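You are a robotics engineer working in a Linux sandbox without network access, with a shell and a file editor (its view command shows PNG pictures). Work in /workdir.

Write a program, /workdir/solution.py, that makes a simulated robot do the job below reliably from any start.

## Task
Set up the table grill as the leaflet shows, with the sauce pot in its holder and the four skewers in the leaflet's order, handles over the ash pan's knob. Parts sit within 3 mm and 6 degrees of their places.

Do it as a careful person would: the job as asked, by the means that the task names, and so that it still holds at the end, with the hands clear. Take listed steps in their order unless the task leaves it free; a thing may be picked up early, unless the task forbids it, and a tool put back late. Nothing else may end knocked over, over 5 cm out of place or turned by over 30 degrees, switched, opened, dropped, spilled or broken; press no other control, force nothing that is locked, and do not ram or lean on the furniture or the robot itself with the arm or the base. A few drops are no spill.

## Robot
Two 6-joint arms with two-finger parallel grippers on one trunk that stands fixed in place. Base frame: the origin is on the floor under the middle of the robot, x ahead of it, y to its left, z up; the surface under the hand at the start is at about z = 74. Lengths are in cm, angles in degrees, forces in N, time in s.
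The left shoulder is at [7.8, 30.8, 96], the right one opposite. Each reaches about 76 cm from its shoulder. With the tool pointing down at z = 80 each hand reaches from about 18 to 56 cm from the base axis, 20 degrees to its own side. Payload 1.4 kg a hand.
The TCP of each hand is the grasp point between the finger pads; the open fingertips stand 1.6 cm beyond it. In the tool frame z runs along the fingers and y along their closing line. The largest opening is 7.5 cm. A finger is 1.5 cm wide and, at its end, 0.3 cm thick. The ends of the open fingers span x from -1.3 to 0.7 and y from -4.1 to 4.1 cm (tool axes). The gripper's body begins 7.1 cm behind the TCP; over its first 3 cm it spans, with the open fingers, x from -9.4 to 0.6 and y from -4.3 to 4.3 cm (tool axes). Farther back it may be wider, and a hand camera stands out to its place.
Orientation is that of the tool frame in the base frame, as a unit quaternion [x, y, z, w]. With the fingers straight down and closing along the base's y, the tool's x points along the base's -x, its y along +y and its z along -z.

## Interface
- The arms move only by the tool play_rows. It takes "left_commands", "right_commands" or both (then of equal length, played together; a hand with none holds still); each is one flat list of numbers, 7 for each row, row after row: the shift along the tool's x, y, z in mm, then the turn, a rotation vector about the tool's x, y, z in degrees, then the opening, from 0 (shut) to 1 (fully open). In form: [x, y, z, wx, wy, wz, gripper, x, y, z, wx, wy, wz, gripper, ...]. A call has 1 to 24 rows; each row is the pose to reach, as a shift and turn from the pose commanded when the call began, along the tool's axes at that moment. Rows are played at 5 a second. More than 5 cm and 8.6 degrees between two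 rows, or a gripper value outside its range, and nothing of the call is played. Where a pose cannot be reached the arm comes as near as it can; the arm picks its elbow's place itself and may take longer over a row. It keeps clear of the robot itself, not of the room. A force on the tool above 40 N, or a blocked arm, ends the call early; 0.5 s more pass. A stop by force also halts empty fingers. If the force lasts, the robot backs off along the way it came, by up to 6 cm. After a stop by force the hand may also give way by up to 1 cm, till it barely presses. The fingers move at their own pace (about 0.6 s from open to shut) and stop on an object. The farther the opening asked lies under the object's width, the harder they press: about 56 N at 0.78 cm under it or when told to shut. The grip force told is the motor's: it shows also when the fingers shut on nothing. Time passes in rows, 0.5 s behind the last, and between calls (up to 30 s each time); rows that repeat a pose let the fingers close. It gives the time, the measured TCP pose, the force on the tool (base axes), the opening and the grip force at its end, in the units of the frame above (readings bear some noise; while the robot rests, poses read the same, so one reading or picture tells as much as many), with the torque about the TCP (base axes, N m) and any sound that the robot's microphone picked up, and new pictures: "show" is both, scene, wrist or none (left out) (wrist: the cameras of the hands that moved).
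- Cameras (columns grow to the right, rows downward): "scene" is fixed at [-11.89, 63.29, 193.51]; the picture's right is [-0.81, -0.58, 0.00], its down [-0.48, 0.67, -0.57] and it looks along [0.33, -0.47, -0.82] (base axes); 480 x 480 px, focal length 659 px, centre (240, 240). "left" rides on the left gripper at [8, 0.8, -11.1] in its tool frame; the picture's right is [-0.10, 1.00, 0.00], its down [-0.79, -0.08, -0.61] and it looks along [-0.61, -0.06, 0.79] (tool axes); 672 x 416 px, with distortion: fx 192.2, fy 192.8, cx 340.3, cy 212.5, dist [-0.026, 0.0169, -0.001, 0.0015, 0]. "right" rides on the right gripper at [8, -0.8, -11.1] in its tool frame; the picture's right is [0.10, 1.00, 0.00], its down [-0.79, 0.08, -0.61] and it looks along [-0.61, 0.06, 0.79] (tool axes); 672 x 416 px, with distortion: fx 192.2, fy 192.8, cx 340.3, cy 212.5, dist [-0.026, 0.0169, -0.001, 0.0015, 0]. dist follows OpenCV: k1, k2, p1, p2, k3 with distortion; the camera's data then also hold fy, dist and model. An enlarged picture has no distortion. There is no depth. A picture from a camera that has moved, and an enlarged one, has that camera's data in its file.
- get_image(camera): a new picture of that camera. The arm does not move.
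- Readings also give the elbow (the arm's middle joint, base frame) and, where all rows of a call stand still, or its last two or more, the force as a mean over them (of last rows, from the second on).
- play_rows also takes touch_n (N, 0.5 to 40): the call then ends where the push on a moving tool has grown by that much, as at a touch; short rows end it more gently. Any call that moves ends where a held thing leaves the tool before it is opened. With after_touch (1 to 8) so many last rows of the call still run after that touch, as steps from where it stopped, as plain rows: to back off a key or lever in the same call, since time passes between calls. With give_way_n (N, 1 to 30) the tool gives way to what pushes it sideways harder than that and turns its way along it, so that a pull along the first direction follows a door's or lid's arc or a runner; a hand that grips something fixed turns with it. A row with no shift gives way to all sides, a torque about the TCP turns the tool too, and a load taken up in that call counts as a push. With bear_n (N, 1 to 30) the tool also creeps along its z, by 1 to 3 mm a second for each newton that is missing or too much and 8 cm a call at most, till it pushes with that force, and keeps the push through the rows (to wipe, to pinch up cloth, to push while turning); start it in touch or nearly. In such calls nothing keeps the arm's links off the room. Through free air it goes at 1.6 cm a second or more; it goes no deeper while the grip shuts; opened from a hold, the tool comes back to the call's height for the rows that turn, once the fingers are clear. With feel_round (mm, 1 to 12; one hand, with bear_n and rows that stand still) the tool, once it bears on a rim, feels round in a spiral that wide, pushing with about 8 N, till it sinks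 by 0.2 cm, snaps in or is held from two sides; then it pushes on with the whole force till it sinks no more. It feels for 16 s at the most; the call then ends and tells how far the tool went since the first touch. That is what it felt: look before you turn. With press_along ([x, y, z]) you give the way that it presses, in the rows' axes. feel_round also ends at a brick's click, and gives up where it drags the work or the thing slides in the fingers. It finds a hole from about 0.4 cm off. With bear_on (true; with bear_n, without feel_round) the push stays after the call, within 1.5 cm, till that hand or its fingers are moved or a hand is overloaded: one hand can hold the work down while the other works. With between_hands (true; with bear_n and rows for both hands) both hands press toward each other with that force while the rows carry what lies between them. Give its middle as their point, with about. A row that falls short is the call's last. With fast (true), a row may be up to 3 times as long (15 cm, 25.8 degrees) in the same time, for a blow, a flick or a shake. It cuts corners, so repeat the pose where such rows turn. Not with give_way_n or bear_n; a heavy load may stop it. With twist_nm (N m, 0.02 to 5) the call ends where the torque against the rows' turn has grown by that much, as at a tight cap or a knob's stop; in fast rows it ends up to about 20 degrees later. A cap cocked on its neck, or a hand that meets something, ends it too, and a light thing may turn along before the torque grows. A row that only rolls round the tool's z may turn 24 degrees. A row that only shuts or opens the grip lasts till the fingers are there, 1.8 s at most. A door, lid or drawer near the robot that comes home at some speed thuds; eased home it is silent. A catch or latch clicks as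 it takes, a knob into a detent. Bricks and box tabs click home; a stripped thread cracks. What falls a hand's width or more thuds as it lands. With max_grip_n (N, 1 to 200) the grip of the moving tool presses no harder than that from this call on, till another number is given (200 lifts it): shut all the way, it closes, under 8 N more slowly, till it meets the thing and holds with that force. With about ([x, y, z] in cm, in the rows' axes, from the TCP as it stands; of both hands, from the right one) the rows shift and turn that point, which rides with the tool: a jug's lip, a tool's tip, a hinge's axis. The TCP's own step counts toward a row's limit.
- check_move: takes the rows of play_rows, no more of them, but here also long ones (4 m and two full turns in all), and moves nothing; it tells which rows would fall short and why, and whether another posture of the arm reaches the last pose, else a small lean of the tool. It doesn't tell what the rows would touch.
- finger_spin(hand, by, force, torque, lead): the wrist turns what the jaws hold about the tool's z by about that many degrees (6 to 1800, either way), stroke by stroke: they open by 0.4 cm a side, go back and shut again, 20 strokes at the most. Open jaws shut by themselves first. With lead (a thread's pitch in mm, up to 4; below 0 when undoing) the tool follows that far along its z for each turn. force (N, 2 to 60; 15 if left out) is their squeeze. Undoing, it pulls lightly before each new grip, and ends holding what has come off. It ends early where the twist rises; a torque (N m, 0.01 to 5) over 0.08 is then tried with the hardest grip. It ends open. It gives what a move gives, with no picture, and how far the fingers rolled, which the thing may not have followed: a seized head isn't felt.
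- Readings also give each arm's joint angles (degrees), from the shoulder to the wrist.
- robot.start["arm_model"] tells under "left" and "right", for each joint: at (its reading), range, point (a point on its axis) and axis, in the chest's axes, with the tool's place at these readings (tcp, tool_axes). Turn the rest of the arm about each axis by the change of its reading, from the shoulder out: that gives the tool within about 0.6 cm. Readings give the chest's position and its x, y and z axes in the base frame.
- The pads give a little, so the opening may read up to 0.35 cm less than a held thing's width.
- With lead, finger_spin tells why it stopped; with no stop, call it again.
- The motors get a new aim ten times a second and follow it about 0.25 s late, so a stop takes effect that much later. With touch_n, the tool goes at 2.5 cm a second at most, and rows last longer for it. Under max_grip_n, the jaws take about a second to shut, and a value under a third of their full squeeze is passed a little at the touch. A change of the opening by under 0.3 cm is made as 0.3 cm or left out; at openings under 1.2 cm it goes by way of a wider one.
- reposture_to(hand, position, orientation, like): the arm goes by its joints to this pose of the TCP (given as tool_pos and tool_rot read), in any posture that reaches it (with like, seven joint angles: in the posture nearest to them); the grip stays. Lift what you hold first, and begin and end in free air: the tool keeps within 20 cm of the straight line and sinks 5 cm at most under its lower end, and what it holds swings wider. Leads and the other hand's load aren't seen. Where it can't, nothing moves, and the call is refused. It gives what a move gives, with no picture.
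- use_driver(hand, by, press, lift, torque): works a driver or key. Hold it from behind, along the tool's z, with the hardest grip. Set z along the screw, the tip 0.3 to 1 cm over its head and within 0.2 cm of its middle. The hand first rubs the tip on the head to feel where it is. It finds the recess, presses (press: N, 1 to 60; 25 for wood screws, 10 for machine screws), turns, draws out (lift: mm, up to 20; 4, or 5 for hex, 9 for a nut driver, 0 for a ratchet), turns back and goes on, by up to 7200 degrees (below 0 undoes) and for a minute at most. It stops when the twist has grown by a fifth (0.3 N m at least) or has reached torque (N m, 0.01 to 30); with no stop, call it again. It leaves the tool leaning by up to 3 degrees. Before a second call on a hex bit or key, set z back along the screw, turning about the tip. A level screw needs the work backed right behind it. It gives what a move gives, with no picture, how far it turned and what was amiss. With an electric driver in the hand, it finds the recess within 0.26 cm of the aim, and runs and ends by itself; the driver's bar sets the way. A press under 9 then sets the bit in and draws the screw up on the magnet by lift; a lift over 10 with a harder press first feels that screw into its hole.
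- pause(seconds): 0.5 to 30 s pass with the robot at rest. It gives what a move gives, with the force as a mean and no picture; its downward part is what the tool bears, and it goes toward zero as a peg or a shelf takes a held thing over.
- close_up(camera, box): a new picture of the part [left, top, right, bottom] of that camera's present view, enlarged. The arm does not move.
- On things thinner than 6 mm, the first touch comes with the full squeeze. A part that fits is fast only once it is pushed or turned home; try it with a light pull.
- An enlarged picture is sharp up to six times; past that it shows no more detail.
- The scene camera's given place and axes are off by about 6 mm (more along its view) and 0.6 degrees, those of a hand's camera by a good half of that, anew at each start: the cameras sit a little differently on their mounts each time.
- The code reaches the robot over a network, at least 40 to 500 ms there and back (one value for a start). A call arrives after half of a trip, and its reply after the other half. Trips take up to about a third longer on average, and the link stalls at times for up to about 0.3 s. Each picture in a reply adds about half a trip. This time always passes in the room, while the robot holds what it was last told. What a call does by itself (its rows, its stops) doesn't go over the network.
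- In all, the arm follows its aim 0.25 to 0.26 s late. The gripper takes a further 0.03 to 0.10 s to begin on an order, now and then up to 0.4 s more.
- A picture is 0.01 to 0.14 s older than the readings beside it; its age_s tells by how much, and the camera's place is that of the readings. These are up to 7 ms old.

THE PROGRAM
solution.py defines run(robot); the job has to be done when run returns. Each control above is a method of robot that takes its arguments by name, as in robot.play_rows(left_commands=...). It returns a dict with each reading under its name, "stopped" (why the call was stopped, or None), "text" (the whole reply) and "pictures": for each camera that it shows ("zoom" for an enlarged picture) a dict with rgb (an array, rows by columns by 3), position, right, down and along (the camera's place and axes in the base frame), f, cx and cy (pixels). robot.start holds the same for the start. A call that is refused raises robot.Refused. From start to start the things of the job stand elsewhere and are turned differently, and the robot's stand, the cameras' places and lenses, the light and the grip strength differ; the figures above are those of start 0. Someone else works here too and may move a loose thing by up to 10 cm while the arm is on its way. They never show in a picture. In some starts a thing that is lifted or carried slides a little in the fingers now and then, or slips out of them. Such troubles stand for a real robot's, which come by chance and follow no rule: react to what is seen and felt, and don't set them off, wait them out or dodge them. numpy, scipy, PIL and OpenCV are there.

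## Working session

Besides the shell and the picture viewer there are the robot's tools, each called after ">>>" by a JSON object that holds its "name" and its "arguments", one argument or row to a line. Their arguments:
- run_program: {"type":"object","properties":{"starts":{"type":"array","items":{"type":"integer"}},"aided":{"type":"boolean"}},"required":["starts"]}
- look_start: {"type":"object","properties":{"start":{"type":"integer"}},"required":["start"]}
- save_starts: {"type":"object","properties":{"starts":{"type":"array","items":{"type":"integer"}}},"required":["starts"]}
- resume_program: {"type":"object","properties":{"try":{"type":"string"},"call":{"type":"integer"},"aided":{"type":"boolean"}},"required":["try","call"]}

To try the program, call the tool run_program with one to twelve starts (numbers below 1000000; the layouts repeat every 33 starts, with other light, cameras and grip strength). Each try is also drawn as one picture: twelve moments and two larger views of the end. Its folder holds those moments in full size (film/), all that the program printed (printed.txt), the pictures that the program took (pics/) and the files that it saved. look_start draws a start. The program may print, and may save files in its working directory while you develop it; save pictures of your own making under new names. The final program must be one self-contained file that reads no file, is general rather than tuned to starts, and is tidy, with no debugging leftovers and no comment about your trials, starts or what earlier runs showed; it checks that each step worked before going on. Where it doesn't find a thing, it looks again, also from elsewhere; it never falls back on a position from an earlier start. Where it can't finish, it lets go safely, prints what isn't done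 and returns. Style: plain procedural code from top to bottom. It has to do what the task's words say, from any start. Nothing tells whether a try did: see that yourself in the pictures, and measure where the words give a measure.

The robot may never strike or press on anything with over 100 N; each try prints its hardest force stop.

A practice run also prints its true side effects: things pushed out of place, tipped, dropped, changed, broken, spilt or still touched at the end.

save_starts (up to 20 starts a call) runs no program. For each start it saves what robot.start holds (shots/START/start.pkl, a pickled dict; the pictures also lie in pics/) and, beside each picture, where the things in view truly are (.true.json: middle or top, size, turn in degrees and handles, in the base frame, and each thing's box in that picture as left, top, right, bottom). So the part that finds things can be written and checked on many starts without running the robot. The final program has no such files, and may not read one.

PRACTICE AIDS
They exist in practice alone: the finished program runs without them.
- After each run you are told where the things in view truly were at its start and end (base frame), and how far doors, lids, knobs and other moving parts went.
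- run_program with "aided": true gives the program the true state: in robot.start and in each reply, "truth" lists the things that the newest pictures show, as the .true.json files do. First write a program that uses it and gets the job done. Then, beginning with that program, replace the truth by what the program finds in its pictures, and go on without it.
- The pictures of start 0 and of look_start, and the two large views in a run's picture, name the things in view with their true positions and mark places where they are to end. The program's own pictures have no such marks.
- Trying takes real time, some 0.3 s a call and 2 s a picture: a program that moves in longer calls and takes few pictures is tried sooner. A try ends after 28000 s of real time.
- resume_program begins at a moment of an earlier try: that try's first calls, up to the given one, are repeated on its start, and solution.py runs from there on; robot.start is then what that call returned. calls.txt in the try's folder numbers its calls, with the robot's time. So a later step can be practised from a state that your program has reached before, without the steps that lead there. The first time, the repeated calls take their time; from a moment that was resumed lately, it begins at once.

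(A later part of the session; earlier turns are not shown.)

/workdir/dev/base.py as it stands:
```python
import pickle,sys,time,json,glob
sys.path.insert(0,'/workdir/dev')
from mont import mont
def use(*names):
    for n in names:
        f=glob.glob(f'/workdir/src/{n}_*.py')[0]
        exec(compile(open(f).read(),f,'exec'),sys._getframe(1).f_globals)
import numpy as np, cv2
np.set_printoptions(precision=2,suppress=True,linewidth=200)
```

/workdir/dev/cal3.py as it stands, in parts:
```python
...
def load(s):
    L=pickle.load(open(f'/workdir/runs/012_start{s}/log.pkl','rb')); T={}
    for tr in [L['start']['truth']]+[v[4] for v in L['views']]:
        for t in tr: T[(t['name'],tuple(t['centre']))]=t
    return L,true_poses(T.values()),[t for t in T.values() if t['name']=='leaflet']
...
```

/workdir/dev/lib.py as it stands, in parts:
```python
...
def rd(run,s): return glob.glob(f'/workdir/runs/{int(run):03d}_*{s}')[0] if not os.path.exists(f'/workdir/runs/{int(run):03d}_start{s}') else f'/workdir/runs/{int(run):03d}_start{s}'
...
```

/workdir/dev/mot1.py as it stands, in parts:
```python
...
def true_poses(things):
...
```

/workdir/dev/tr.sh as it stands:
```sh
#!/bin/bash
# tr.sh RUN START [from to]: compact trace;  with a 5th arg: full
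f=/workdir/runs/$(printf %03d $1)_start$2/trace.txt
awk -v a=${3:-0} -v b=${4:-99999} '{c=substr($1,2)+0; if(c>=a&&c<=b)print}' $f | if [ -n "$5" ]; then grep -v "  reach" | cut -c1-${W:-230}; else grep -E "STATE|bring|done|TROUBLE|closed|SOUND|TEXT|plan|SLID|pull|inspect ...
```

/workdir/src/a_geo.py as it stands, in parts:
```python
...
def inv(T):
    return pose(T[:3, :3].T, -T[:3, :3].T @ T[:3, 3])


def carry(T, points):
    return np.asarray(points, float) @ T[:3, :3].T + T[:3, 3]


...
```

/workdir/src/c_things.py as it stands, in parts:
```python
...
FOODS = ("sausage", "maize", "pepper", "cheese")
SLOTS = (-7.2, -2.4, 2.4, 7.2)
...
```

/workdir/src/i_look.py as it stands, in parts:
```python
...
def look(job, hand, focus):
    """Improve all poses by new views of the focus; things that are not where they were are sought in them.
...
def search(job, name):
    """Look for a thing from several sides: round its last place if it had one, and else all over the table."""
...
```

View /workdir/view/a.png

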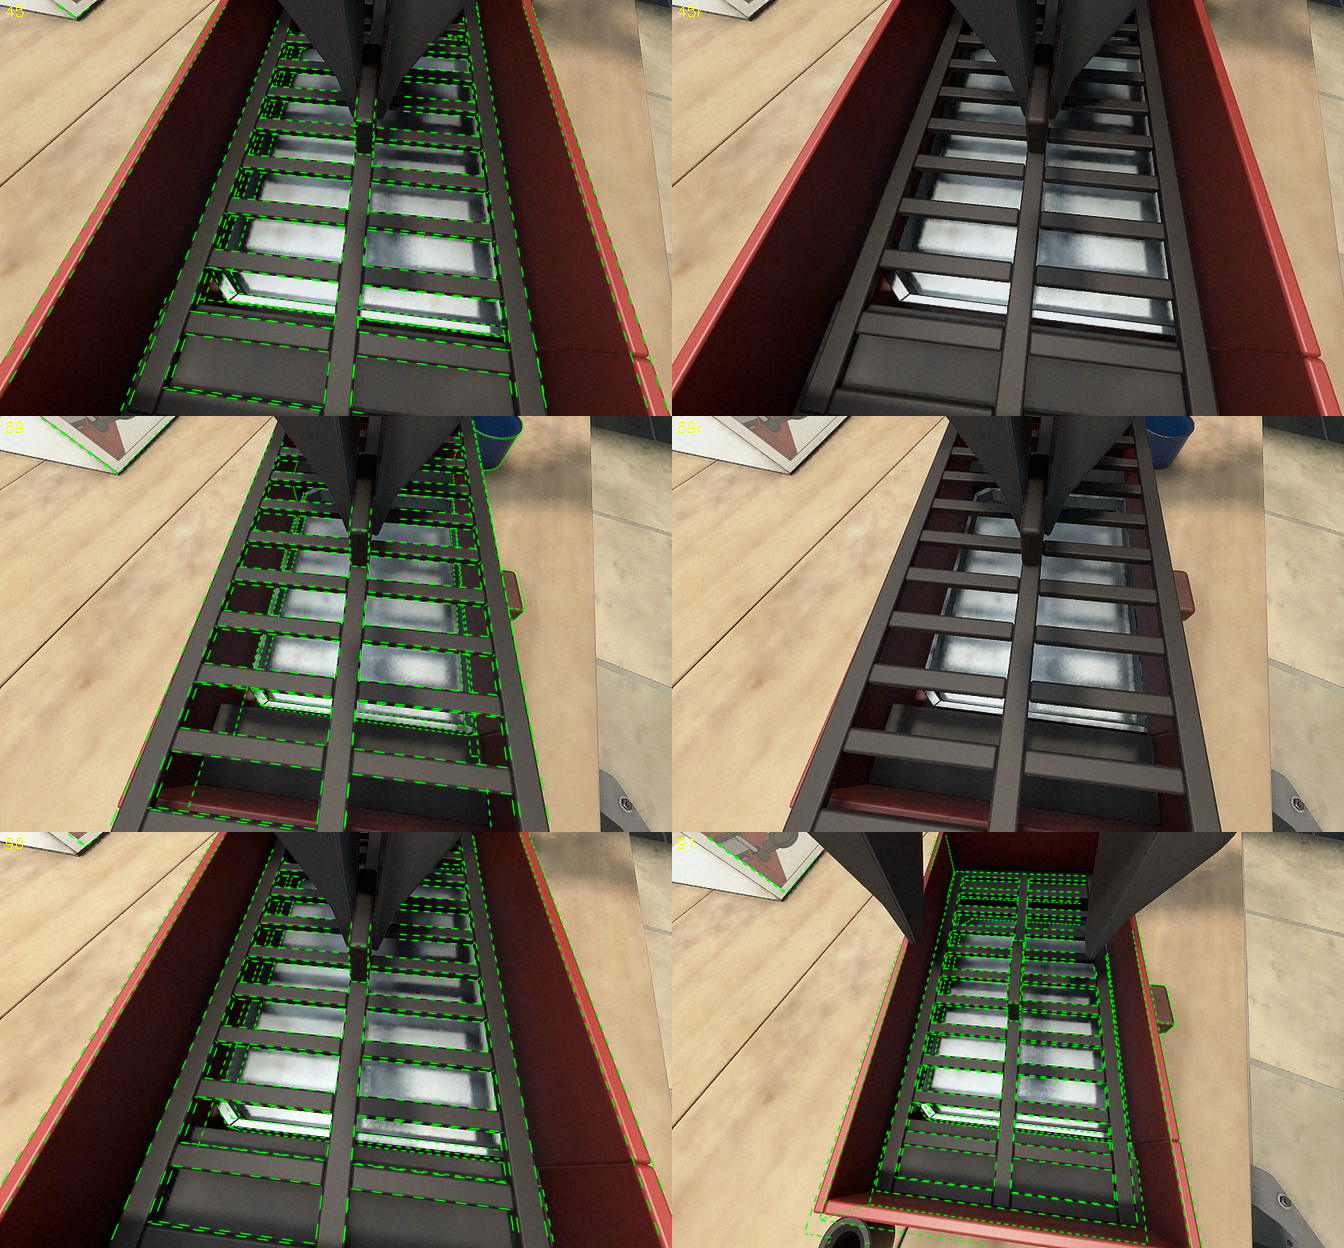

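```bash
cd /workdir/dev; cat > /tmp/q.py <<'E'
from lib import *
import glob,re
np.set_printoptions(precision=2,suppress=True,linewidth=220)
for run in (32,33):
  for d in sorted(glob.glob(f'/workdir/runs/{run:03d}_*')):
    L=open(d+'/trace.txt').read().split('\n')
    out=[]
    for i,l in enumerate(L):
        if '] inspected' in l or '] done grate [' in l:
            n=[int(re.findall(r'look (\d+)',m)[0]) for m in L[:i] if '] look ' in m][-1]
            st,v,tr=pickle.load(open(f'{d}/look{n}.pkl','rb')); W=true_poses(tr)
            if 'grill' not in W or 'grate' not in W: continue
            X=inv(W['grill'])@W['grate']; P=st['place']['grate']
            out.append('%s true %s err %s'%('I' if 'insp' in l else 'D',X[:2,3],P[:2,3]-X[:2,3]))
    print(d[-8:],' | '.join(out))
E
./py /tmp/q.py; ./tr.sh 33 99 | tail -50
```

```text
start100 D true [-0.    0.07] err [ 0.04 -0.01] | I true [-0.    0.07] err [ 0.01 -0.04] | I true [-0.    0.07] err [ 0.03 -0.01]
start101 D true [-0.03 -0.01] err [ 0.01 -0.07] | I true [-0.03 -0.01] err [-0.06 -0.07] | I true [-0.03 -0.01] err [-0.05 -0.06]
start102 D true [ 0.13 -0.05] err [-0.05  0.05] | I true [0.05 0.  ] err [ 0.07 -0.01] | I true [0.05 0.  ] err [0.08 0.  ]
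start103 D true [0.05 0.05] err [ 0.34 -0.03] | D true [0.05 0.05] err [0.06 0.01] | I true [0.05 0.05] err [-0.06 -0.  ] | I true [0.05 0.05] err [-0.03  0.02]
start104 D true [ 0.01 -0.01] err [0.11 0.02] | I true [ 0.01 -0.01] err [0.08 0.03] | I true [ 0.01 -0.01] err [0.08 0.01]
start105 D true [-0.03  0.16] err [-0.02 -0.08] | I true [-0.03  0.16] err [-0.01 -0.06] | I true [-0.03  0.16] err [-0.01 -0.06]
start106 D true [0.04 0.17] err [-0.01 -0.13] | I true [0.04 0.17] err [-0.02 -0.11] | I true [0.04 0.17] err [-0.04 -0.1 ]
start107 D true [0.08 0.09] err [-0.04 -0.03] | I true [0.08 0.09] err [-0.05 -0.05] | I true [0.08 0.09] err [-0.04 -0.03]
start108 D true [-0.04 -0.  ] err [0.01 0.02] | I true [ 0.05 -0.05] err [-0.02  0.06] | I true [ 0.05 -0.05] err [-0.02  0.08]
start111 D true [-0.02 -0.  ] err [0.06 0.03] | I true [-0.02 -0.  ] err [0.03 0.04] | I true [-0.02 -0.  ] err [0.01 0.04]
start113 D true [-0.05  0.16] err [ 0.02 -0.06] | I true [-0.05  0.16] err [ 0.   -0.04] | I true [-0.05  0.16] err [ 0.   -0.06]
_start99 D true [-0.09 -0.02] err [0.03 0.06]
start111 D true [0.07 0.02] err [ 0.03 -0.06] | I true [0.07 0.02] err [ 0.01 -0.06] | I true [0.07 0.02] err [ 0.01 -0.06]
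start115 D true [-0.09 -0.15] err [0.04 0.1 ] | I true [-0.09 -0.15] err [0.02 0.08] | I true [-0.09 -0.15] err [0.03 0.09]
start120 D true [-0.05  0.11] err [ 0.03 -0.07] | I true [-0.05  0.11] err [-0.01 -0.09] | I true [-0.05  0.11] err [ 0.   -0.06]
start121 D true [0.19 0.03] err [ 0.07 -0.03] | D true [-0.03  0.07] err [ 0.06 -0.01] | I true [-0.03  0.07] err [ 0.02 -0.  ] | I true [-0.03  0.07] err [ 0.03 -0.  ]
start123 D true [ 0.04 -0.08] err [0.   0.01] | I true [ 0.04 -0.08] err [-0.02  0.04] | I true [ 0.04 -0.08] err [-0.02  0.04]
start126 D true [ 0.28 -0.02] err [-0.05  0.02] | D true [-0.06  0.08] err [ 0.25 -0.06] | I true [-0.06  0.08] err [ 0.18 -0.03] | I true [-0.06  0.08] err [ 0.07 -0.01]
start128 D true [ 0.19 -0.05] err [ 0.01 -0.  ] | D true [ 0.15 -0.25] err [-0.02  0.05] | D true [ 0.05 -0.23] err [-0.06  0.04] | I true [ 0.05 -0.23] err [-0.08  0.04] | I true [ 0.05 -0.23] err [-0.06  0.04]
start130 D true [ 0.3  -0.05] err [-0.06  0.07] | D true [ 0.24 -0.24] err [-0.1 -0. ] | D true [ 0.3  -0.05] err [0.02 0.04] | D true [-0.4   0.07] err [0.5  0.03] | I true [-0.4   0.07] err [0.1  0.03] | I true [-0.4   0.07] err [0.01 0.05]
start141 D true [0.01 0.08] err [ 0.03 -0.03] | I true [0.1  0.04] err [-0.07  0.03] | I true [0.1  0.04] err [-0.07  0.04]
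start152 D true [0.01 0.03] err [0.04 0.01] | I true [0.01 0.03] err [ 0.07 -0.01] | I true [0.01 0.03] err [0.03 0.01]
start160 D true [-0.04 -0.01] err [-0.03 -0.02] | I true [-0.04 -0.01] err [-0.05 -0.03] | I true [-0.04 -0.01] err [-0.03 -0.04]
_start99 D true [0.08 0.09] err [ 0.02 -0.01] | I true [0.08 0.09] err [ 0.04 -0.04] | I true [0.08 0.09] err [ 0.06 -0.03]
[355 858 1022] done grate [0.1  0.08 0.1  0.1 ]
[355 858 1022] STATE grate
[355 858 1022] STATE first rail
[355 858 1023] bring first rail 1.49 left 21 True
[369 892 1048] closed first rail 0.28 [-0.14 -0.07 -0.12  0.22  0.05 -0.09]
[401 961 1147] done first rail [0.06 0.04 0.01 0.43]
[401 961 1147] STATE first rail
[401 961 1147] STATE second rail
[401 961 1147] bring second rail 1.74 left 21 True
[414 991 1170] closed second rail 0.28 [-0.05 -0.09  0.13 -0.13 -0.19 -0.07]
[422 1012 1197]   SLID second rail [0.4  0.73 0.53 0.44] [ 0.56 -0.01  0.67  0.03 -1.42 -0.04]
[447 1065 1270] done second rail [ 0.08 -0.01  0.07  0.36]
[447 1065 1270] STATE second rail
[447 1065 1270] STATE pot
[447 1065 1272] bring pot 2.02 right 8 True
[471 1129 1344] TROUBLE the fingers do not get round the pot
[473 1137 1354] STATE first rail
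[492 1176 1395] closed first rail 0.28 [-0.12  0.03  0.04 -2.6  -0.09 -0.55]
[506 1202 1434] done first rail [-0.05 -0.12  0.02  1.41]
[506 1202 1434] STATE first rail
[506 1202 1434] STATE pot
[506 1202 1435] bring pot 2.00 right 12 True
[520 1238 1462] closed pot 4.70 [-0.13  0.1  -0.03  0.27 -0.26 -0.1 ]
[546 1290 1529] done pot [0.02 0.05 0.04 0.64]
[546 1290 1529] STATE pot
[546 1290 1529] STATE sausage
[552 1306 1542] inspected ash p [ 0.21 -0.02  0.02  0.07] grate [0.12 0.05 0.08 0.17] first [-0.05 -0.01  0.02  0.29] secon [0.16 0.05 0.06 0.21] pot [ 0.15  0.04 -0.03  
[552 1306 1542] STATE sausage
[552 1306 1543] bring sausage 0.00 right 20 True
[564 1332 1561] closed sausage 1.50 [-0.05 -0.12 -0.02  0.2  -0.29 -0.1 ]
[597 1398 1626] done sausage [-0.01  0.08  0.03  0.29]
[597 1398 1626] STATE sausage
[597 1398 1626] STATE maize
[597 1398 1626] bring maize 0.00 right 20 True
[611 1430 1649] closed maize 1.50 [-0.13 -0.03  0.04  0.14 -0.07  0.2 ]
[642 1489 1712] done maize [-0.01  0.01  0.03  0.07]
[642 1489 1712] STATE maize
[642 1489 1712] STATE pepper
[642 1489 1712] bring pepper 0.00 right 19 True
[655 1518 1734] closed pepper 1.50 [ 0.08 -0.04  0.13 -0.06  0.02 -0.03]
[689 1580 1806] done pepper [ 0.06  0.01 -0.05  0.45]
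[689 1580 1806] STATE pepper
[689 1580 1806] STATE cheese
[689 1580 1806] bring cheese 0.00 right 20 True
[701 1608 1825] closed cheese 1.50 [ 0.08  0.17 -0.02 -0.12  0.16 -0.24]
[736 1671 1893] done cheese [-0.09 -0.16 -0.    0.89]
[736 1671 1893] STATE cheese
[736 1671 1893] STATE None
[741 1681 1902] inspected ash p [ 0.2  -0.    0.01  0.05] grate [0.14 0.06 0.08 0.19] first [-0.05  0.    0.01  0.22] secon [-0.03 -0.    0.04  0.23] pot [ 0.21  0.08 -0.
[741 1681 1902] STATE None
```

```bash
cd /workdir/dev; W=900 ./tr.sh 33 99 730 745 f | grep -v locate; W=260 ./tr.sh 33 99 585 600 f | grep -v locate; cat > /tmp/q.py <<'E'
from lib import *
import glob,re
np.set_printoptions(precision=2,suppress=True,linewidth=220)
d=rd(33,99)
N=sorted(int(re.findall(r'look(\d+)',f)[0]) for f in glob.glob(d+'/look*.pkl'))
for n in N[-28:]:
    st,v,tr=pickle.load(open(f'{d}/look{n}.pkl','rb')); W=true_poses(tr)
    if 'grill' not in W: continue
    g=[t for t in tr if t['name']=='table grill'][0]
    print(n,g['centre'],g['yaw'],*[(t['name'][:4],(inv(W['grill'])@np.r_[t['centre'],1])[:3],round(t['yaw']-g['yaw'],1)) for t in tr if t['name'].split()[0] in ('sausage','cheese','sauce')])
E
./py /tmp/q.py | sed 's/array//g'
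```

```text
[736 1671 1893]   blade cheese 0.66 0.14 [432.51 434.76]
[736 1671 1893] look 123 rl corr 0.07 0.2 *grill 0.73/4767 *chees 0.80/2513  | cheese true [ 6.93 -3.61 11.7 ] err [ 0.17 -0.02  0.1 ] yaw 0.8 tilt 0 est 0.9
[736 1671 1893] done cheese [-0.09 -0.16 -0.    0.89]
[736 1671 1893] STATE cheese
[736 1671 1893] STATE None
[741 1681 1902]   register 3 0.68 [ 0.38  0.32 -0.02 -0.39 -0.02 -0.05]
[741 1681 1902]   blade sausage 0.67 0.24 [452.95 465.92]
[741 1681 1902]   blade cheese 0.57 0.32 [394.42 436.64]
[741 1681 1902]   blade maize 0.62 0.18 [460.73 479.43]
[741 1681 1902]   blade pepper 0.68 0.35 [435.86 452.76]
[741 1681 1902] look 124 rl corr 0.41 0.4 *grill 0.73/4552 *ash p 0.61/1117 *pot 0.80/346 leafl 0.49/792 *sausa 0.73/2161 *maize 0.71/2067 *peppe 0.59/2798 *chees 0.74/2003  | ash pan true [ 0.12 -2.17  2.8 ] err [0.09 0.03 0.01] yaw -0.0 tilt 0 est 0.0 | pot true [15.99 -0.13  7.2 ] err [ 0.22  0.21 -0.03] yaw -21.2 tilt 0 est 2.9 | sausage true [-7.43 -3.22 11.7 ] err [ 0.1  -0.15  0.1 ] yaw 0.5 tilt 0 est 0.4 | maize true [-2.55 -3.35 11.7 ] err [ 0.07 -0.08  0.11] yaw 0.7 tilt 0 est 0.3 | pepper true [ 2.26 -3.41 11.7 ] err [ 0.17 -0.06  0.05] yaw 0.7 tilt 0 est 0.6 | cheese true [ 6.93 -3.61 11.7 ] err [ 0.17 -0.02  0.1 ] yaw 0.7 tilt 0 est 1.2
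[741 1681 1902] inspected ash p [ 0.2  -0.    0.01  0.05] grate [0.14 0.06 0.08 0.19] first [-0.05  0.    0.01  0.22] secon [-0.03 -0.    0.04  0.23] pot [ 0.21  0.08 -0.    2.86] sausa [-0.1   0.09 -0.01  0.63] maize [-0.06  0.04  0.02  0.47] peppe [ 0.05 -0.   -0.07  0.66] chees [-0.08 -0.17  0.    1.27]
[741 1681 1902] STATE None
[586 1376 1608] look 96 rl corr 0.02 0.1 *grill 0.76/5607 *sausa 0.68/1836 peppe 0.42/712  | sausage true [-7.29 -3.36 12.6 ] err [ 0.11 -0.08  0.03] yaw 0.3 tilt 1 est 0.2
[586 1376 1608] home grill sausage 0.80 [0.08 0.06]
[587 1380 1612]   ease [0.11 0.28] [ 0.03 -0.07  0.26]
[588 1383 1614]   ease [0.03 0.2 ] [-0.03 -0.02 -0.18]
[589 1386 1616]   ease [0.12 0.09] [ 0.02  0.12 -0.08]
[590 1389 1619]   ease [0.11 0.16] [0.06 0.07 0.15]
[597 1398 1626]   blade sausage 0.68 0.23 [545.96 539.41]
[597 1398 1626] look 97 rl corr 0.11 0.3 *grill 0.74/6231 *sausa 0.71/2561  | sausage true [-7.36 -3.29 11.7 ] err [ 0.15 -0.09  0.14] yaw 1.0 tilt 0 est 0.3
[597 1398 1626] done sausage [-0.01  0.08  0.03  0.29]
[597 1398 1626] STATE sausage
[597 1398 1626] STATE maize
[597 1398 1626] bring maize 0.00 right 20 True
97 [43.7, -16.3, 78.6] -46.0 ('saus', ([-7.36, -3.29, 11.7 ]), -1.0) ('chee', ([ 19.37, -19.23,   3.3 ]), -33.0) ('sauc', ([15.99, -0.13,  7.2 ]), 81.0)
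98 [43.7, -16.3, 78.6] -46.0 ('saus', ([-7.36, -3.29, 11.7 ]), -1.0) ('chee', ([ 19.37, -19.23,   3.3 ]), -33.0) ('sauc', ([15.99, -0.13,  7.2 ]), 81.0)
99 [43.7, -16.3, 78.6] -46.0 ('saus', ([-7.36, -3.29, 11.7 ]), -1.0) ('chee', ([ 19.37, -19.23,   3.3 ]), -33.0) ('sauc', ([15.99, -0.13,  7.2 ]), 81.0)
100 [43.7, -16.3, 78.6] -46.0 ('saus', ([-7.36, -3.29, 11.7 ]), -1.0) ('chee', ([ 19.37, -19.23,   3.3 ]), -33.0) ('sauc', ([15.99, -0.13,  7.2 ]), 81.0)
101 [43.7, -16.3, 78.6] -46.0 ('saus', ([-7.36, -3.29, 11.7 ]), -1.0) ('chee', ([ 19.37, -19.23,   3.3 ]), -33.0) ('sauc', ([15.99, -0.13,  7.2 ]), 81.0)
102 [43.7, -16.3, 78.6] -46.0 ('saus', ([-7.36, -3.29, 11.7 ]), -1.0) ('chee', ([ 19.37, -19.23,   3.3 ]), -33.0) ('sauc', ([15.99, -0.13,  7.2 ]), 81.0)
103 [43.7, -16.3, 78.6] -46.0 ('saus', ([-7.36, -3.29, 11.7 ]), -1.0) ('chee', ([ 19.37, -19.23,   3.3 ]), -33.0) ('sauc', ([15.99, -0.13,  7.2 ]), 81.0)
104 [43.7, -16.3, 78.6] -46.0 ('saus', ([-7.36, -3.29, 11.7 ]), -1.0) ('chee', ([ 19.37, -19.23,   3.3 ]), -33.0) ('sauc', ([15.99, -0.13,  7.2 ]), 81.0)
105 [43.7, -16.3, 78.6] -46.0 ('saus', ([-7.36, -3.29, 11.7 ]), -1.0) ('chee', ([ 19.37, -19.23,   3.3 ]), -33.0) ('sauc', ([15.99, -0.13,  7.2 ]), 81.0)
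106 [43.7, -16.3, 78.6] -46.0 ('saus', ([-7.36, -3.29, 11.7 ]), -1.0) ('chee', ([ 19.37, -19.23,   3.3 ]), -33.0) ('sauc', ([15.99, -0.13,  7.2 ]), 81.0)
107 [43.7, -16.3, 78.6] -46.0 ('saus', ([-7.36, -3.29, 11.7 ]), -1.0) ('chee', ([ 19.37, -19.23,   3.3 ]), -33.0) ('sauc', ([15.99, -0.13,  7.2 ]), 81.0)
108 [43.7, -16.3, 78.6] -46.0 ('saus', ([-7.36, -3.29, 11.7 ]), -1.0) ('chee', ([ 19.37, -19.23,   3.3 ]), -33.0) ('sauc', ([15.99, -0.13,  7.2 ]), 81.0)
109 [43.7, -16.3, 78.6] -46.0 ('saus', ([-7.36, -3.29, 11.7 ]), -1.0) ('chee', ([ 19.37, -19.23,   3.3 ]), -33.0) ('sauc', ([15.99, -0.13,  7.2 ]), 81.0)
110 [43.7, -16.3, 78.6] -46.0 ('saus', ([-7.36, -3.29, 11.7 ]), -1.0) ('chee', ([ 19.37, -19.23,   3.3 ]), -33.0) ('sauc', ([15.99, -0.13,  7.2 ]), 81.0)
111 [43.7, -16.3, 78.6] -46.0 ('saus', ([-7.43, -3.22, 11.7 ]), -1.0) ('chee', ([ 19.37, -19.23,   3.3 ]), -33.0) ('sauc', ([15.99, -0.13,  7.2 ]), 81.0)
112 [43.7, -16.3, 78.6] -46.0 ('saus', ([-7.43, -3.22, 11.8 ]), -1.0) ('chee', ([ 19.37, -19.23,   3.3 ]), -33.0) ('sauc', ([15.99, -0.13,  7.2 ]), 81.0)
113 [43.7, -16.3, 78.6] -46.0 ('saus', ([-7.43, -3.22, 11.8 ]), -1.0) ('chee', ([ 19.37, -19.23,   3.3 ]), -33.0) ('sauc', ([15.99, -0.13,  7.2 ]), 81.0)
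114 [43.7, -16.3, 78.6] -46.0 ('saus', ([-7.43, -3.22, 11.7 ]), -1.0) ('chee', ([ 19.37, -19.23,   3.3 ]), -33.0) ('sauc', ([15.99, -0.13,  7.2 ]), 81.0)
115 [43.7, -16.3, 78.6] -46.0 ('saus', ([-7.43, -3.22, 11.7 ]), -1.0) ('chee', ([ 19.37, -19.23,   3.3 ]), -33.0) ('sauc', ([15.99, -0.13,  7.2 ]), 81.0)
116 [43.7, -16.3, 78.6] -46.0 ('saus', ([-7.43, -3.22, 11.7 ]), -1.0) ('chee', ([ 19.37, -19.23,   3.3 ]), -33.0) ('sauc', ([15.99, -0.13,  7.2 ]), 81.0)
117 [43.7, -16.3, 78.6] -46.0 ('saus', ([-7.43, -3.22, 11.7 ]), -1.0) ('chee', ([ 19.37, -19.23,   3.3 ]), -33.0) ('sauc', ([15.99, -0.13,  7.2 ]), 81.0)
118 [43.7, -16.3, 78.6] -46.0 ('saus', ([-7.43, -3.22, 11.7 ]), -1.0) ('chee', ([ 6.93, -3.75, 18.9 ]), -1.0) ('sauc', ([15.99, -0.13,  7.2 ]), 81.0)
119 [43.7, -16.3, 78.6] -46.0 ('saus', ([-7.43, -3.22, 11.7 ]), -1.0) ('chee', ([ 7.07, -3.47, 14.6 ]), -1.0) ('sauc', ([15.99, -0.13,  7.2 ]), 81.0)
120 [43.7, -16.3, 78.6] -46.0 ('saus', ([-7.43, -3.22, 11.7 ]), -1.0) ('chee', ([ 6.93, -3.47, 12.8 ]), -1.0) ('sauc', ([15.99, -0.13,  7.2 ]), 81.0)
121 [43.7, -16.3, 78.6] -46.0 ('saus', ([-7.43, -3.22, 11.7 ]), -1.0) ('chee', ([ 7.07, -3.61, 12.8 ]), -1.0) ('sauc', ([15.99, -0.13,  7.2 ]), 81.0)
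122 [43.7, -16.3, 78.6] -46.0 ('saus', ([-7.43, -3.22, 11.7 ]), -1.0) ('chee', ([ 7.14, -3.54, 12.7 ]), -1.0) ('sauc', ([15.99, -0.13,  7.2 ]), 81.0)
123 [43.7, -16.3, 78.6] -46.0 ('saus', ([-7.43, -3.22, 11.7 ]), -1.0) ('chee', ([ 6.93, -3.61, 11.7 ]), -1.0) ('sauc', ([15.99, -0.13,  7.2 ]), 81.0)
124 [43.7, -16.3, 78.6] -46.0 ('saus', ([-7.43, -3.22, 11.7 ]), -1.0) ('chee', ([ 6.93, -3.61, 11.7 ]), -1.0) ('sauc', ([15.99, -0.13,  7.2 ]), 81.0)
```

```bash
cd /workdir/dev; cat skstat.py; cat > /tmp/q.py <<'E'
from lib import *
import glob,re
np.set_printoptions(precision=2,suppress=True,linewidth=220)
R=[]
for run in (28,29,30,32,33):
  for d in sorted(glob.glob(f'/workdir/runs/{run:03d}_*')):
    if not os.path.exists(d+'/trace.txt'): continue
    L=open(d+'/trace.txt').read().split('\n')
    cnt={}
    for i,l in enumerate(L):
        m=re.search(r'\] done (sausage|maize|pepper|cheese) \[',l)
        if m:
            nm=m.group(1)
            n=[int(re.findall(r'look (\d+)',m)[0]) for m in L[:i] if '] look ' in m][-1]
            st,v,tr=pickle.load(open(f'{d}/look{n}.pkl','rb'))
            if not tr: continue
            W=true_poses(tr)
            if 'grill' not in W or nm not in W: continue
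            t=[t for t in tr if t['name'].startswith(nm)][0]
            c=(inv(W['grill'])@np.r_[t['centre'],1])[:3]-(SLOTS[FOODS.index(nm)],-3.45,11.73)
            P=st['place'][nm]; e=carry(P,(0,-3.45,0))-(SLOTS[FOODS.index(nm)],-3.45,11.73)
            cnt[nm]=cnt.get(nm,0)+1
            R.append((run,d[-3:],nm,cnt[nm],*c,*e,*(P[:2,3]-(SLOTS[FOODS.index(nm)],0))))
A=np.array([r[3:] for r in R],float); ok=np.abs(A[:,3])<0.15
print(len(A),ok.sum())
for k in (1,2,3):
    s=ok&(A[:,0]==k)
    if s.sum(): print(k,s.sum(),'true mean',A[s,1:4].mean(0),'sd',A[s,1:4].std(0),'est mean',A[s,4:7].mean(0),'sd',A[s,4:7].std(0),'err sd',(A[s,4:7]-A[s,1:4]).std(0),'est r pct',np.percentile(np.hypot(A[s,7],A[s,8]),[50,75,90,97]))
for r in R:
    if np.hypot(r[4],r[5])>0.24 or np.hypot(r[10],r[11])>0.15 or r[3]>1: print(r[:4],np.array(r[4:7]),np.array(r[7:10]),np.array(r[10:]))
E
./py /tmp/q.py
```

```text
# skstat.py RUN: skewer's estimated place at the last held look and after the release
from lib import *
import re
rows=[]
for d in sorted(glob.glob(f'/workdir/runs/{int(sys.argv[1]):03d}_*')):
    N=sorted(int(re.findall(r'look(\d+)',f)[0]) for f in glob.glob(d+'/look*.pkl'));prev=None
    for n in N:
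        st,v,tr=pickle.load(open(f'{d}/look{n}.pkl','rb'));job=SimpleNamespace(**st)
        if prev is not None:
            for f in FOODS:
                if prev.on.get(f) in SIDE and job.on.get(f)=='grill':
                    h=prev.on[f];a=inv(where(prev,'grill'))@where(prev,f);b=job.place[f];g=inv(where(prev,'grill'))@tool_pose(prev,h)
                    lag=read_pose(prev.reply,h)[:3,3]-prev.aim[h][:3,3]
                    s=SLOTS[job.order.index(f)]
                    print(d[-3:],n,f[:4],h[0],'before',a[:3,3]-[s,0,11.8],'tilt %.1f'%np.degrees(a[2,1]),'after',b[:2,3]-[s,0],'dy %.2f'%(b[1,3]-a[1,3]),'z',g[:3,2],'xy %.1f'%g[1,0],'lag',lag@where(prev,'grill')[:3,:3],'r %.0f'%np.hypot(*(tool_pose(prev,h)[:2,3]-[6,30*SIDE[h]])))
                    rows.append([b[0,3]-s,b[1,3],b[1,3]-a[1,3]])
        prev=job
rows=np.array(rows);print(len(rows),rows.mean(0),rows.std(0))
193 186
1 160 true mean [-0.01  0.02 -0.03] sd [0.08 0.12 0.02] est mean [0.02 0.01 0.09] sd [0.06 0.11 0.03] err sd [0.06 0.05 0.03] est r pct [0.08 0.13 0.21 0.3 ]
2 23 true mean [-0.   -0.   -0.03] sd [0.07 0.14 0.02] est mean [0.02 0.01 0.09] sd [0.07 0.14 0.02] err sd [0.06 0.05 0.03] est r pct [0.08 0.19 0.23 0.37]
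3 3 true mean [-0.04  0.1  -0.03] sd [0.05 0.06 0.  ] est mean [0.01 0.1  0.08] sd [0.   0.08 0.02] err sd [0.05 0.03 0.02] est r pct [0.11 0.15 0.18 0.19]
(28, 'rt1', 'pepper', 1) [ 0.08  0.   -0.03] [0.14 0.06 0.04] [0.14 0.06]
(28, 't16', 'sausage', 2) [ 0.01 -0.05  0.17] [-0.01 -0.03  0.28] [-0.02 -0.03]
(28, 't27', 'sausage', 1) [ 0.2  -0.28  0.07] [ 0.23 -0.37  0.11] [ 0.22 -0.37]
(28, 't27', 'sausage', 2) [ 0.19  0.08 -0.03] [0.19 0.01 0.09] [0.19 0.01]
(28, 't27', 'maize', 1) [ 0.14 -0.14 -0.03] [ 0.21 -0.16  0.09] [ 0.11 -0.16]
(28, 't27', 'cheese', 1) [ 0.17 -0.19 -0.03] [ 0.26 -0.13  0.07] [ 0.27 -0.13]
(28, 't27', 'cheese', 2) [-0.   -0.08 -0.03] [0.06 0.04 0.07] [0.06 0.04]
(28, 't28', 'sausage', 1) [-0.02 -0.27 -0.03] [-0.03 -0.26  0.07] [-0.05 -0.26]
(28, 't28', 'sausage', 2) [ 0.09 -0.07  0.07] [ 0.03 -0.02  0.12] [ 0.03 -0.02]
(30, 't10', 'sausage', 1) [ 0.01  0.17 -0.03] [0.07 0.16 0.08] [0.06 0.16]
(30, 't10', 'maize', 1) [-0.13  0.19 -0.03] [-0.01  0.17  0.09] [-0.03  0.17]
(30, 't10', 'cheese', 1) [ 0.02  0.21 -0.03] [0.14 0.19 0.1 ] [0.14 0.19]
(30, 't10', 'cheese', 2) [-0.12  0.17 -0.03] [0.06 0.15 0.1 ] [0.06 0.15]
(30, 't11', 'maize', 1) [-0.08 -0.13 -0.03] [-0.14 -0.11  0.09] [-0.15 -0.11]
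(30, 't17', 'pepper', 1) [ 0.05  0.31 -0.03] [0.1  0.25 0.05] [0.12 0.25]
(30, 't17', 'pepper', 2) [ 0.1  -0.19 -0.03] [ 0.13 -0.18  0.06] [ 0.16 -0.18]
(30, 't17', 'pepper', 3) [-0.06  0.14 -0.03] [0.01 0.11 0.06] [-0.02  0.11]
(30, 't18', 'sausage', 1) [ 0.03  0.13 -0.03] [0.02 0.19 0.09] [0.02 0.19]
(30, 't18', 'pepper', 1) [-0.04  0.32 -0.03] [-0.02  0.31  0.07] [-0.02  0.31]
(30, 't18', 'pepper', 2) [-0.05  0.1  -0.03] [-0.01  0.09  0.07] [-0.    0.09]
(30, 't19', 'maize', 1) [ 0.14  0.05 -0.03] [0.17 0.07 0.14] [0.16 0.07]
(30, 't19', 'cheese', 1) [-0.09  0.32 -0.03] [-0.05  0.26  0.09] [-0.04  0.26]
(30, 't19', 'cheese', 2) [ 0.06 -0.01 -0.03] [ 0.06 -0.01  0.08] [ 0.08 -0.01]
(30, 't20', 'sausage', 1) [-0.04  0.3  -0.03] [0.01 0.32 0.09] [-0.01  0.32]
(30, 't20', 'sausage', 2) [-0.01  0.16 -0.03] [0.03 0.16 0.08] [0.05 0.16]
(30, 't20', 'cheese', 1) [-0.05  0.17 -0.03] [-0.01  0.16  0.06] [-0.01  0.16]
(30, 't23', 'sausage', 1) [-0.1   0.31 -0.03] [-0.03  0.26  0.09] [-0.01  0.26]
(30, 't23', 'sausage', 2) [-0.11  0.08 -0.03] [-0.03  0.08  0.08] [-0.01  0.08]
(30, 't23', 'pepper', 1) [-0.09  0.24 -0.03] [0.01 0.28 0.05] [0.04 0.28]
(30, 't23', 'pepper', 2) [-0.09  0.01 -0.03] [0.   0.07 0.06] [0.03 0.07]
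(30, 't61', 'sausage', 1) [ 0.1   0.22 -0.03] [0.04 0.31 0.11] [0.06 0.31]
(30, 't61', 'sausage', 2) [-0.01 -0.06 -0.03] [-0.02  0.07  0.09] [-0.01  0.07]
(30, 't61', 'maize', 2) [ 0.11  0.11 -0.03] [0.07 0.18 0.11] [0.1  0.18]
(30, 't61', 'cheese', 1) [ 0.05  0.24 -0.03] [0.06 0.2  0.11] [0.05 0.2 ]
(30, 't61', 'cheese', 2) [ 0.01 -0.39 -0.03] [ 0.03 -0.36  0.11] [ 0.01 -0.36]
(30, 't61', 'cheese', 3) [ 0.02  0.15 -0.03] [0.01 0.19 0.1 ] [0.04 0.19]
(32, '100', 'sausage', 1) [ 0.03 -0.17 -0.03] [-0.02 -0.2   0.08] [-0.05 -0.2 ]
(32, '100', 'sausage', 2) [ 0.   -0.03 -0.03] [-0.02 -0.    0.11] [-0.01 -0.  ]
(32, '105', 'sausage', 1) [ 0.06 -0.21 -0.03] [ 0.03 -0.2   0.08] [ 0.02 -0.2 ]
(32, '105', 'sausage', 2) [-0.05 -0.02 -0.03] [-0.02 -0.01  0.09] [-0.01 -0.01]
(32, '106', 'pepper', 1) [ 0.09 -0.11 -0.03] [ 0.17 -0.16  0.06] [ 0.19 -0.16]
(32, '106', 'pepper', 2) [ 0.06 -0.3  -0.03] [ 0.17 -0.33  0.07] [ 0.18 -0.33]
(32, '106', 'pepper', 3) [-0.1   0.02 -0.03] [ 0.01 -0.01  0.07] [ 0.01 -0.01]
(32, '106', 'cheese', 1) [-0.1   0.28 -0.03] [0.   0.21 0.11] [0.01 0.21]
(32, '106', 'cheese', 2) [-0.04 -0.04 -0.03] [ 0.06 -0.08  0.11] [ 0.07 -0.08]
(32, '107', 'sausage', 1) [-0.08 -0.2  -0.03] [-0.09 -0.15  0.09] [-0.11 -0.15]
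(32, '108', 'maize', 1) [ 0.03  0.28 -0.03] [-0.02  0.31  0.07] [-0.02  0.31]
(32, '108', 'maize', 2) [-0.02 -0.03 -0.03] [-0.    0.01  0.08] [-0.    0.01]
(32, '111', 'sausage', 2) [-0.09  0.14 -0.03] [-0.12  0.16  0.09] [-0.13  0.16]
(32, '111', 'maize', 2) [ 0.01  0.25 -0.03] [-0.09  0.2   0.13] [0.01 0.2 ]
(33, '111', 'maize', 1) [0.13 0.22 0.17] [0.1  0.17 0.29] [0.09 0.17]
(33, '111', 'maize', 2) [-0.    0.06 -0.03] [-0.05  0.06  0.1 ] [0.02 0.06]
(33, '115', 'sausage', 1) [ 0.   -0.27 -0.03] [-0.   -0.24  0.1 ] [-0.   -0.24]
(33, '115', 'sausage', 2) [ 0.01 -0.05 -0.03] [ 0.04 -0.04  0.1 ] [ 0.03 -0.04]
(33, '121', 'sausage', 1) [ 0.    0.15 -0.03] [0.06 0.16 0.08] [0.06 0.16]
(33, '126', 'pepper', 1) [-0.24 -0.1  -0.03] [-0.05 -0.05  0.12] [-0.03 -0.05]
(33, '130', 'cheese', 1) [ 0.02 -0.22 -0.03] [ 0.03 -0.15  0.1 ] [ 0.04 -0.15]
(33, '152', 'pepper', 1) [ 0.12  0.11 -0.03] [0.17 0.06 0.02] [0.22 0.06]
(33, '152', 'pepper', 2) [-0.06 -0.02 -0.03] [-0.    0.02  0.03] [0.01 0.02]
(33, 't99', 'cheese', 1) [-0.27 -0.16 -0.03] [-0.1  -0.16  0.07] [-0.09 -0.16]
```

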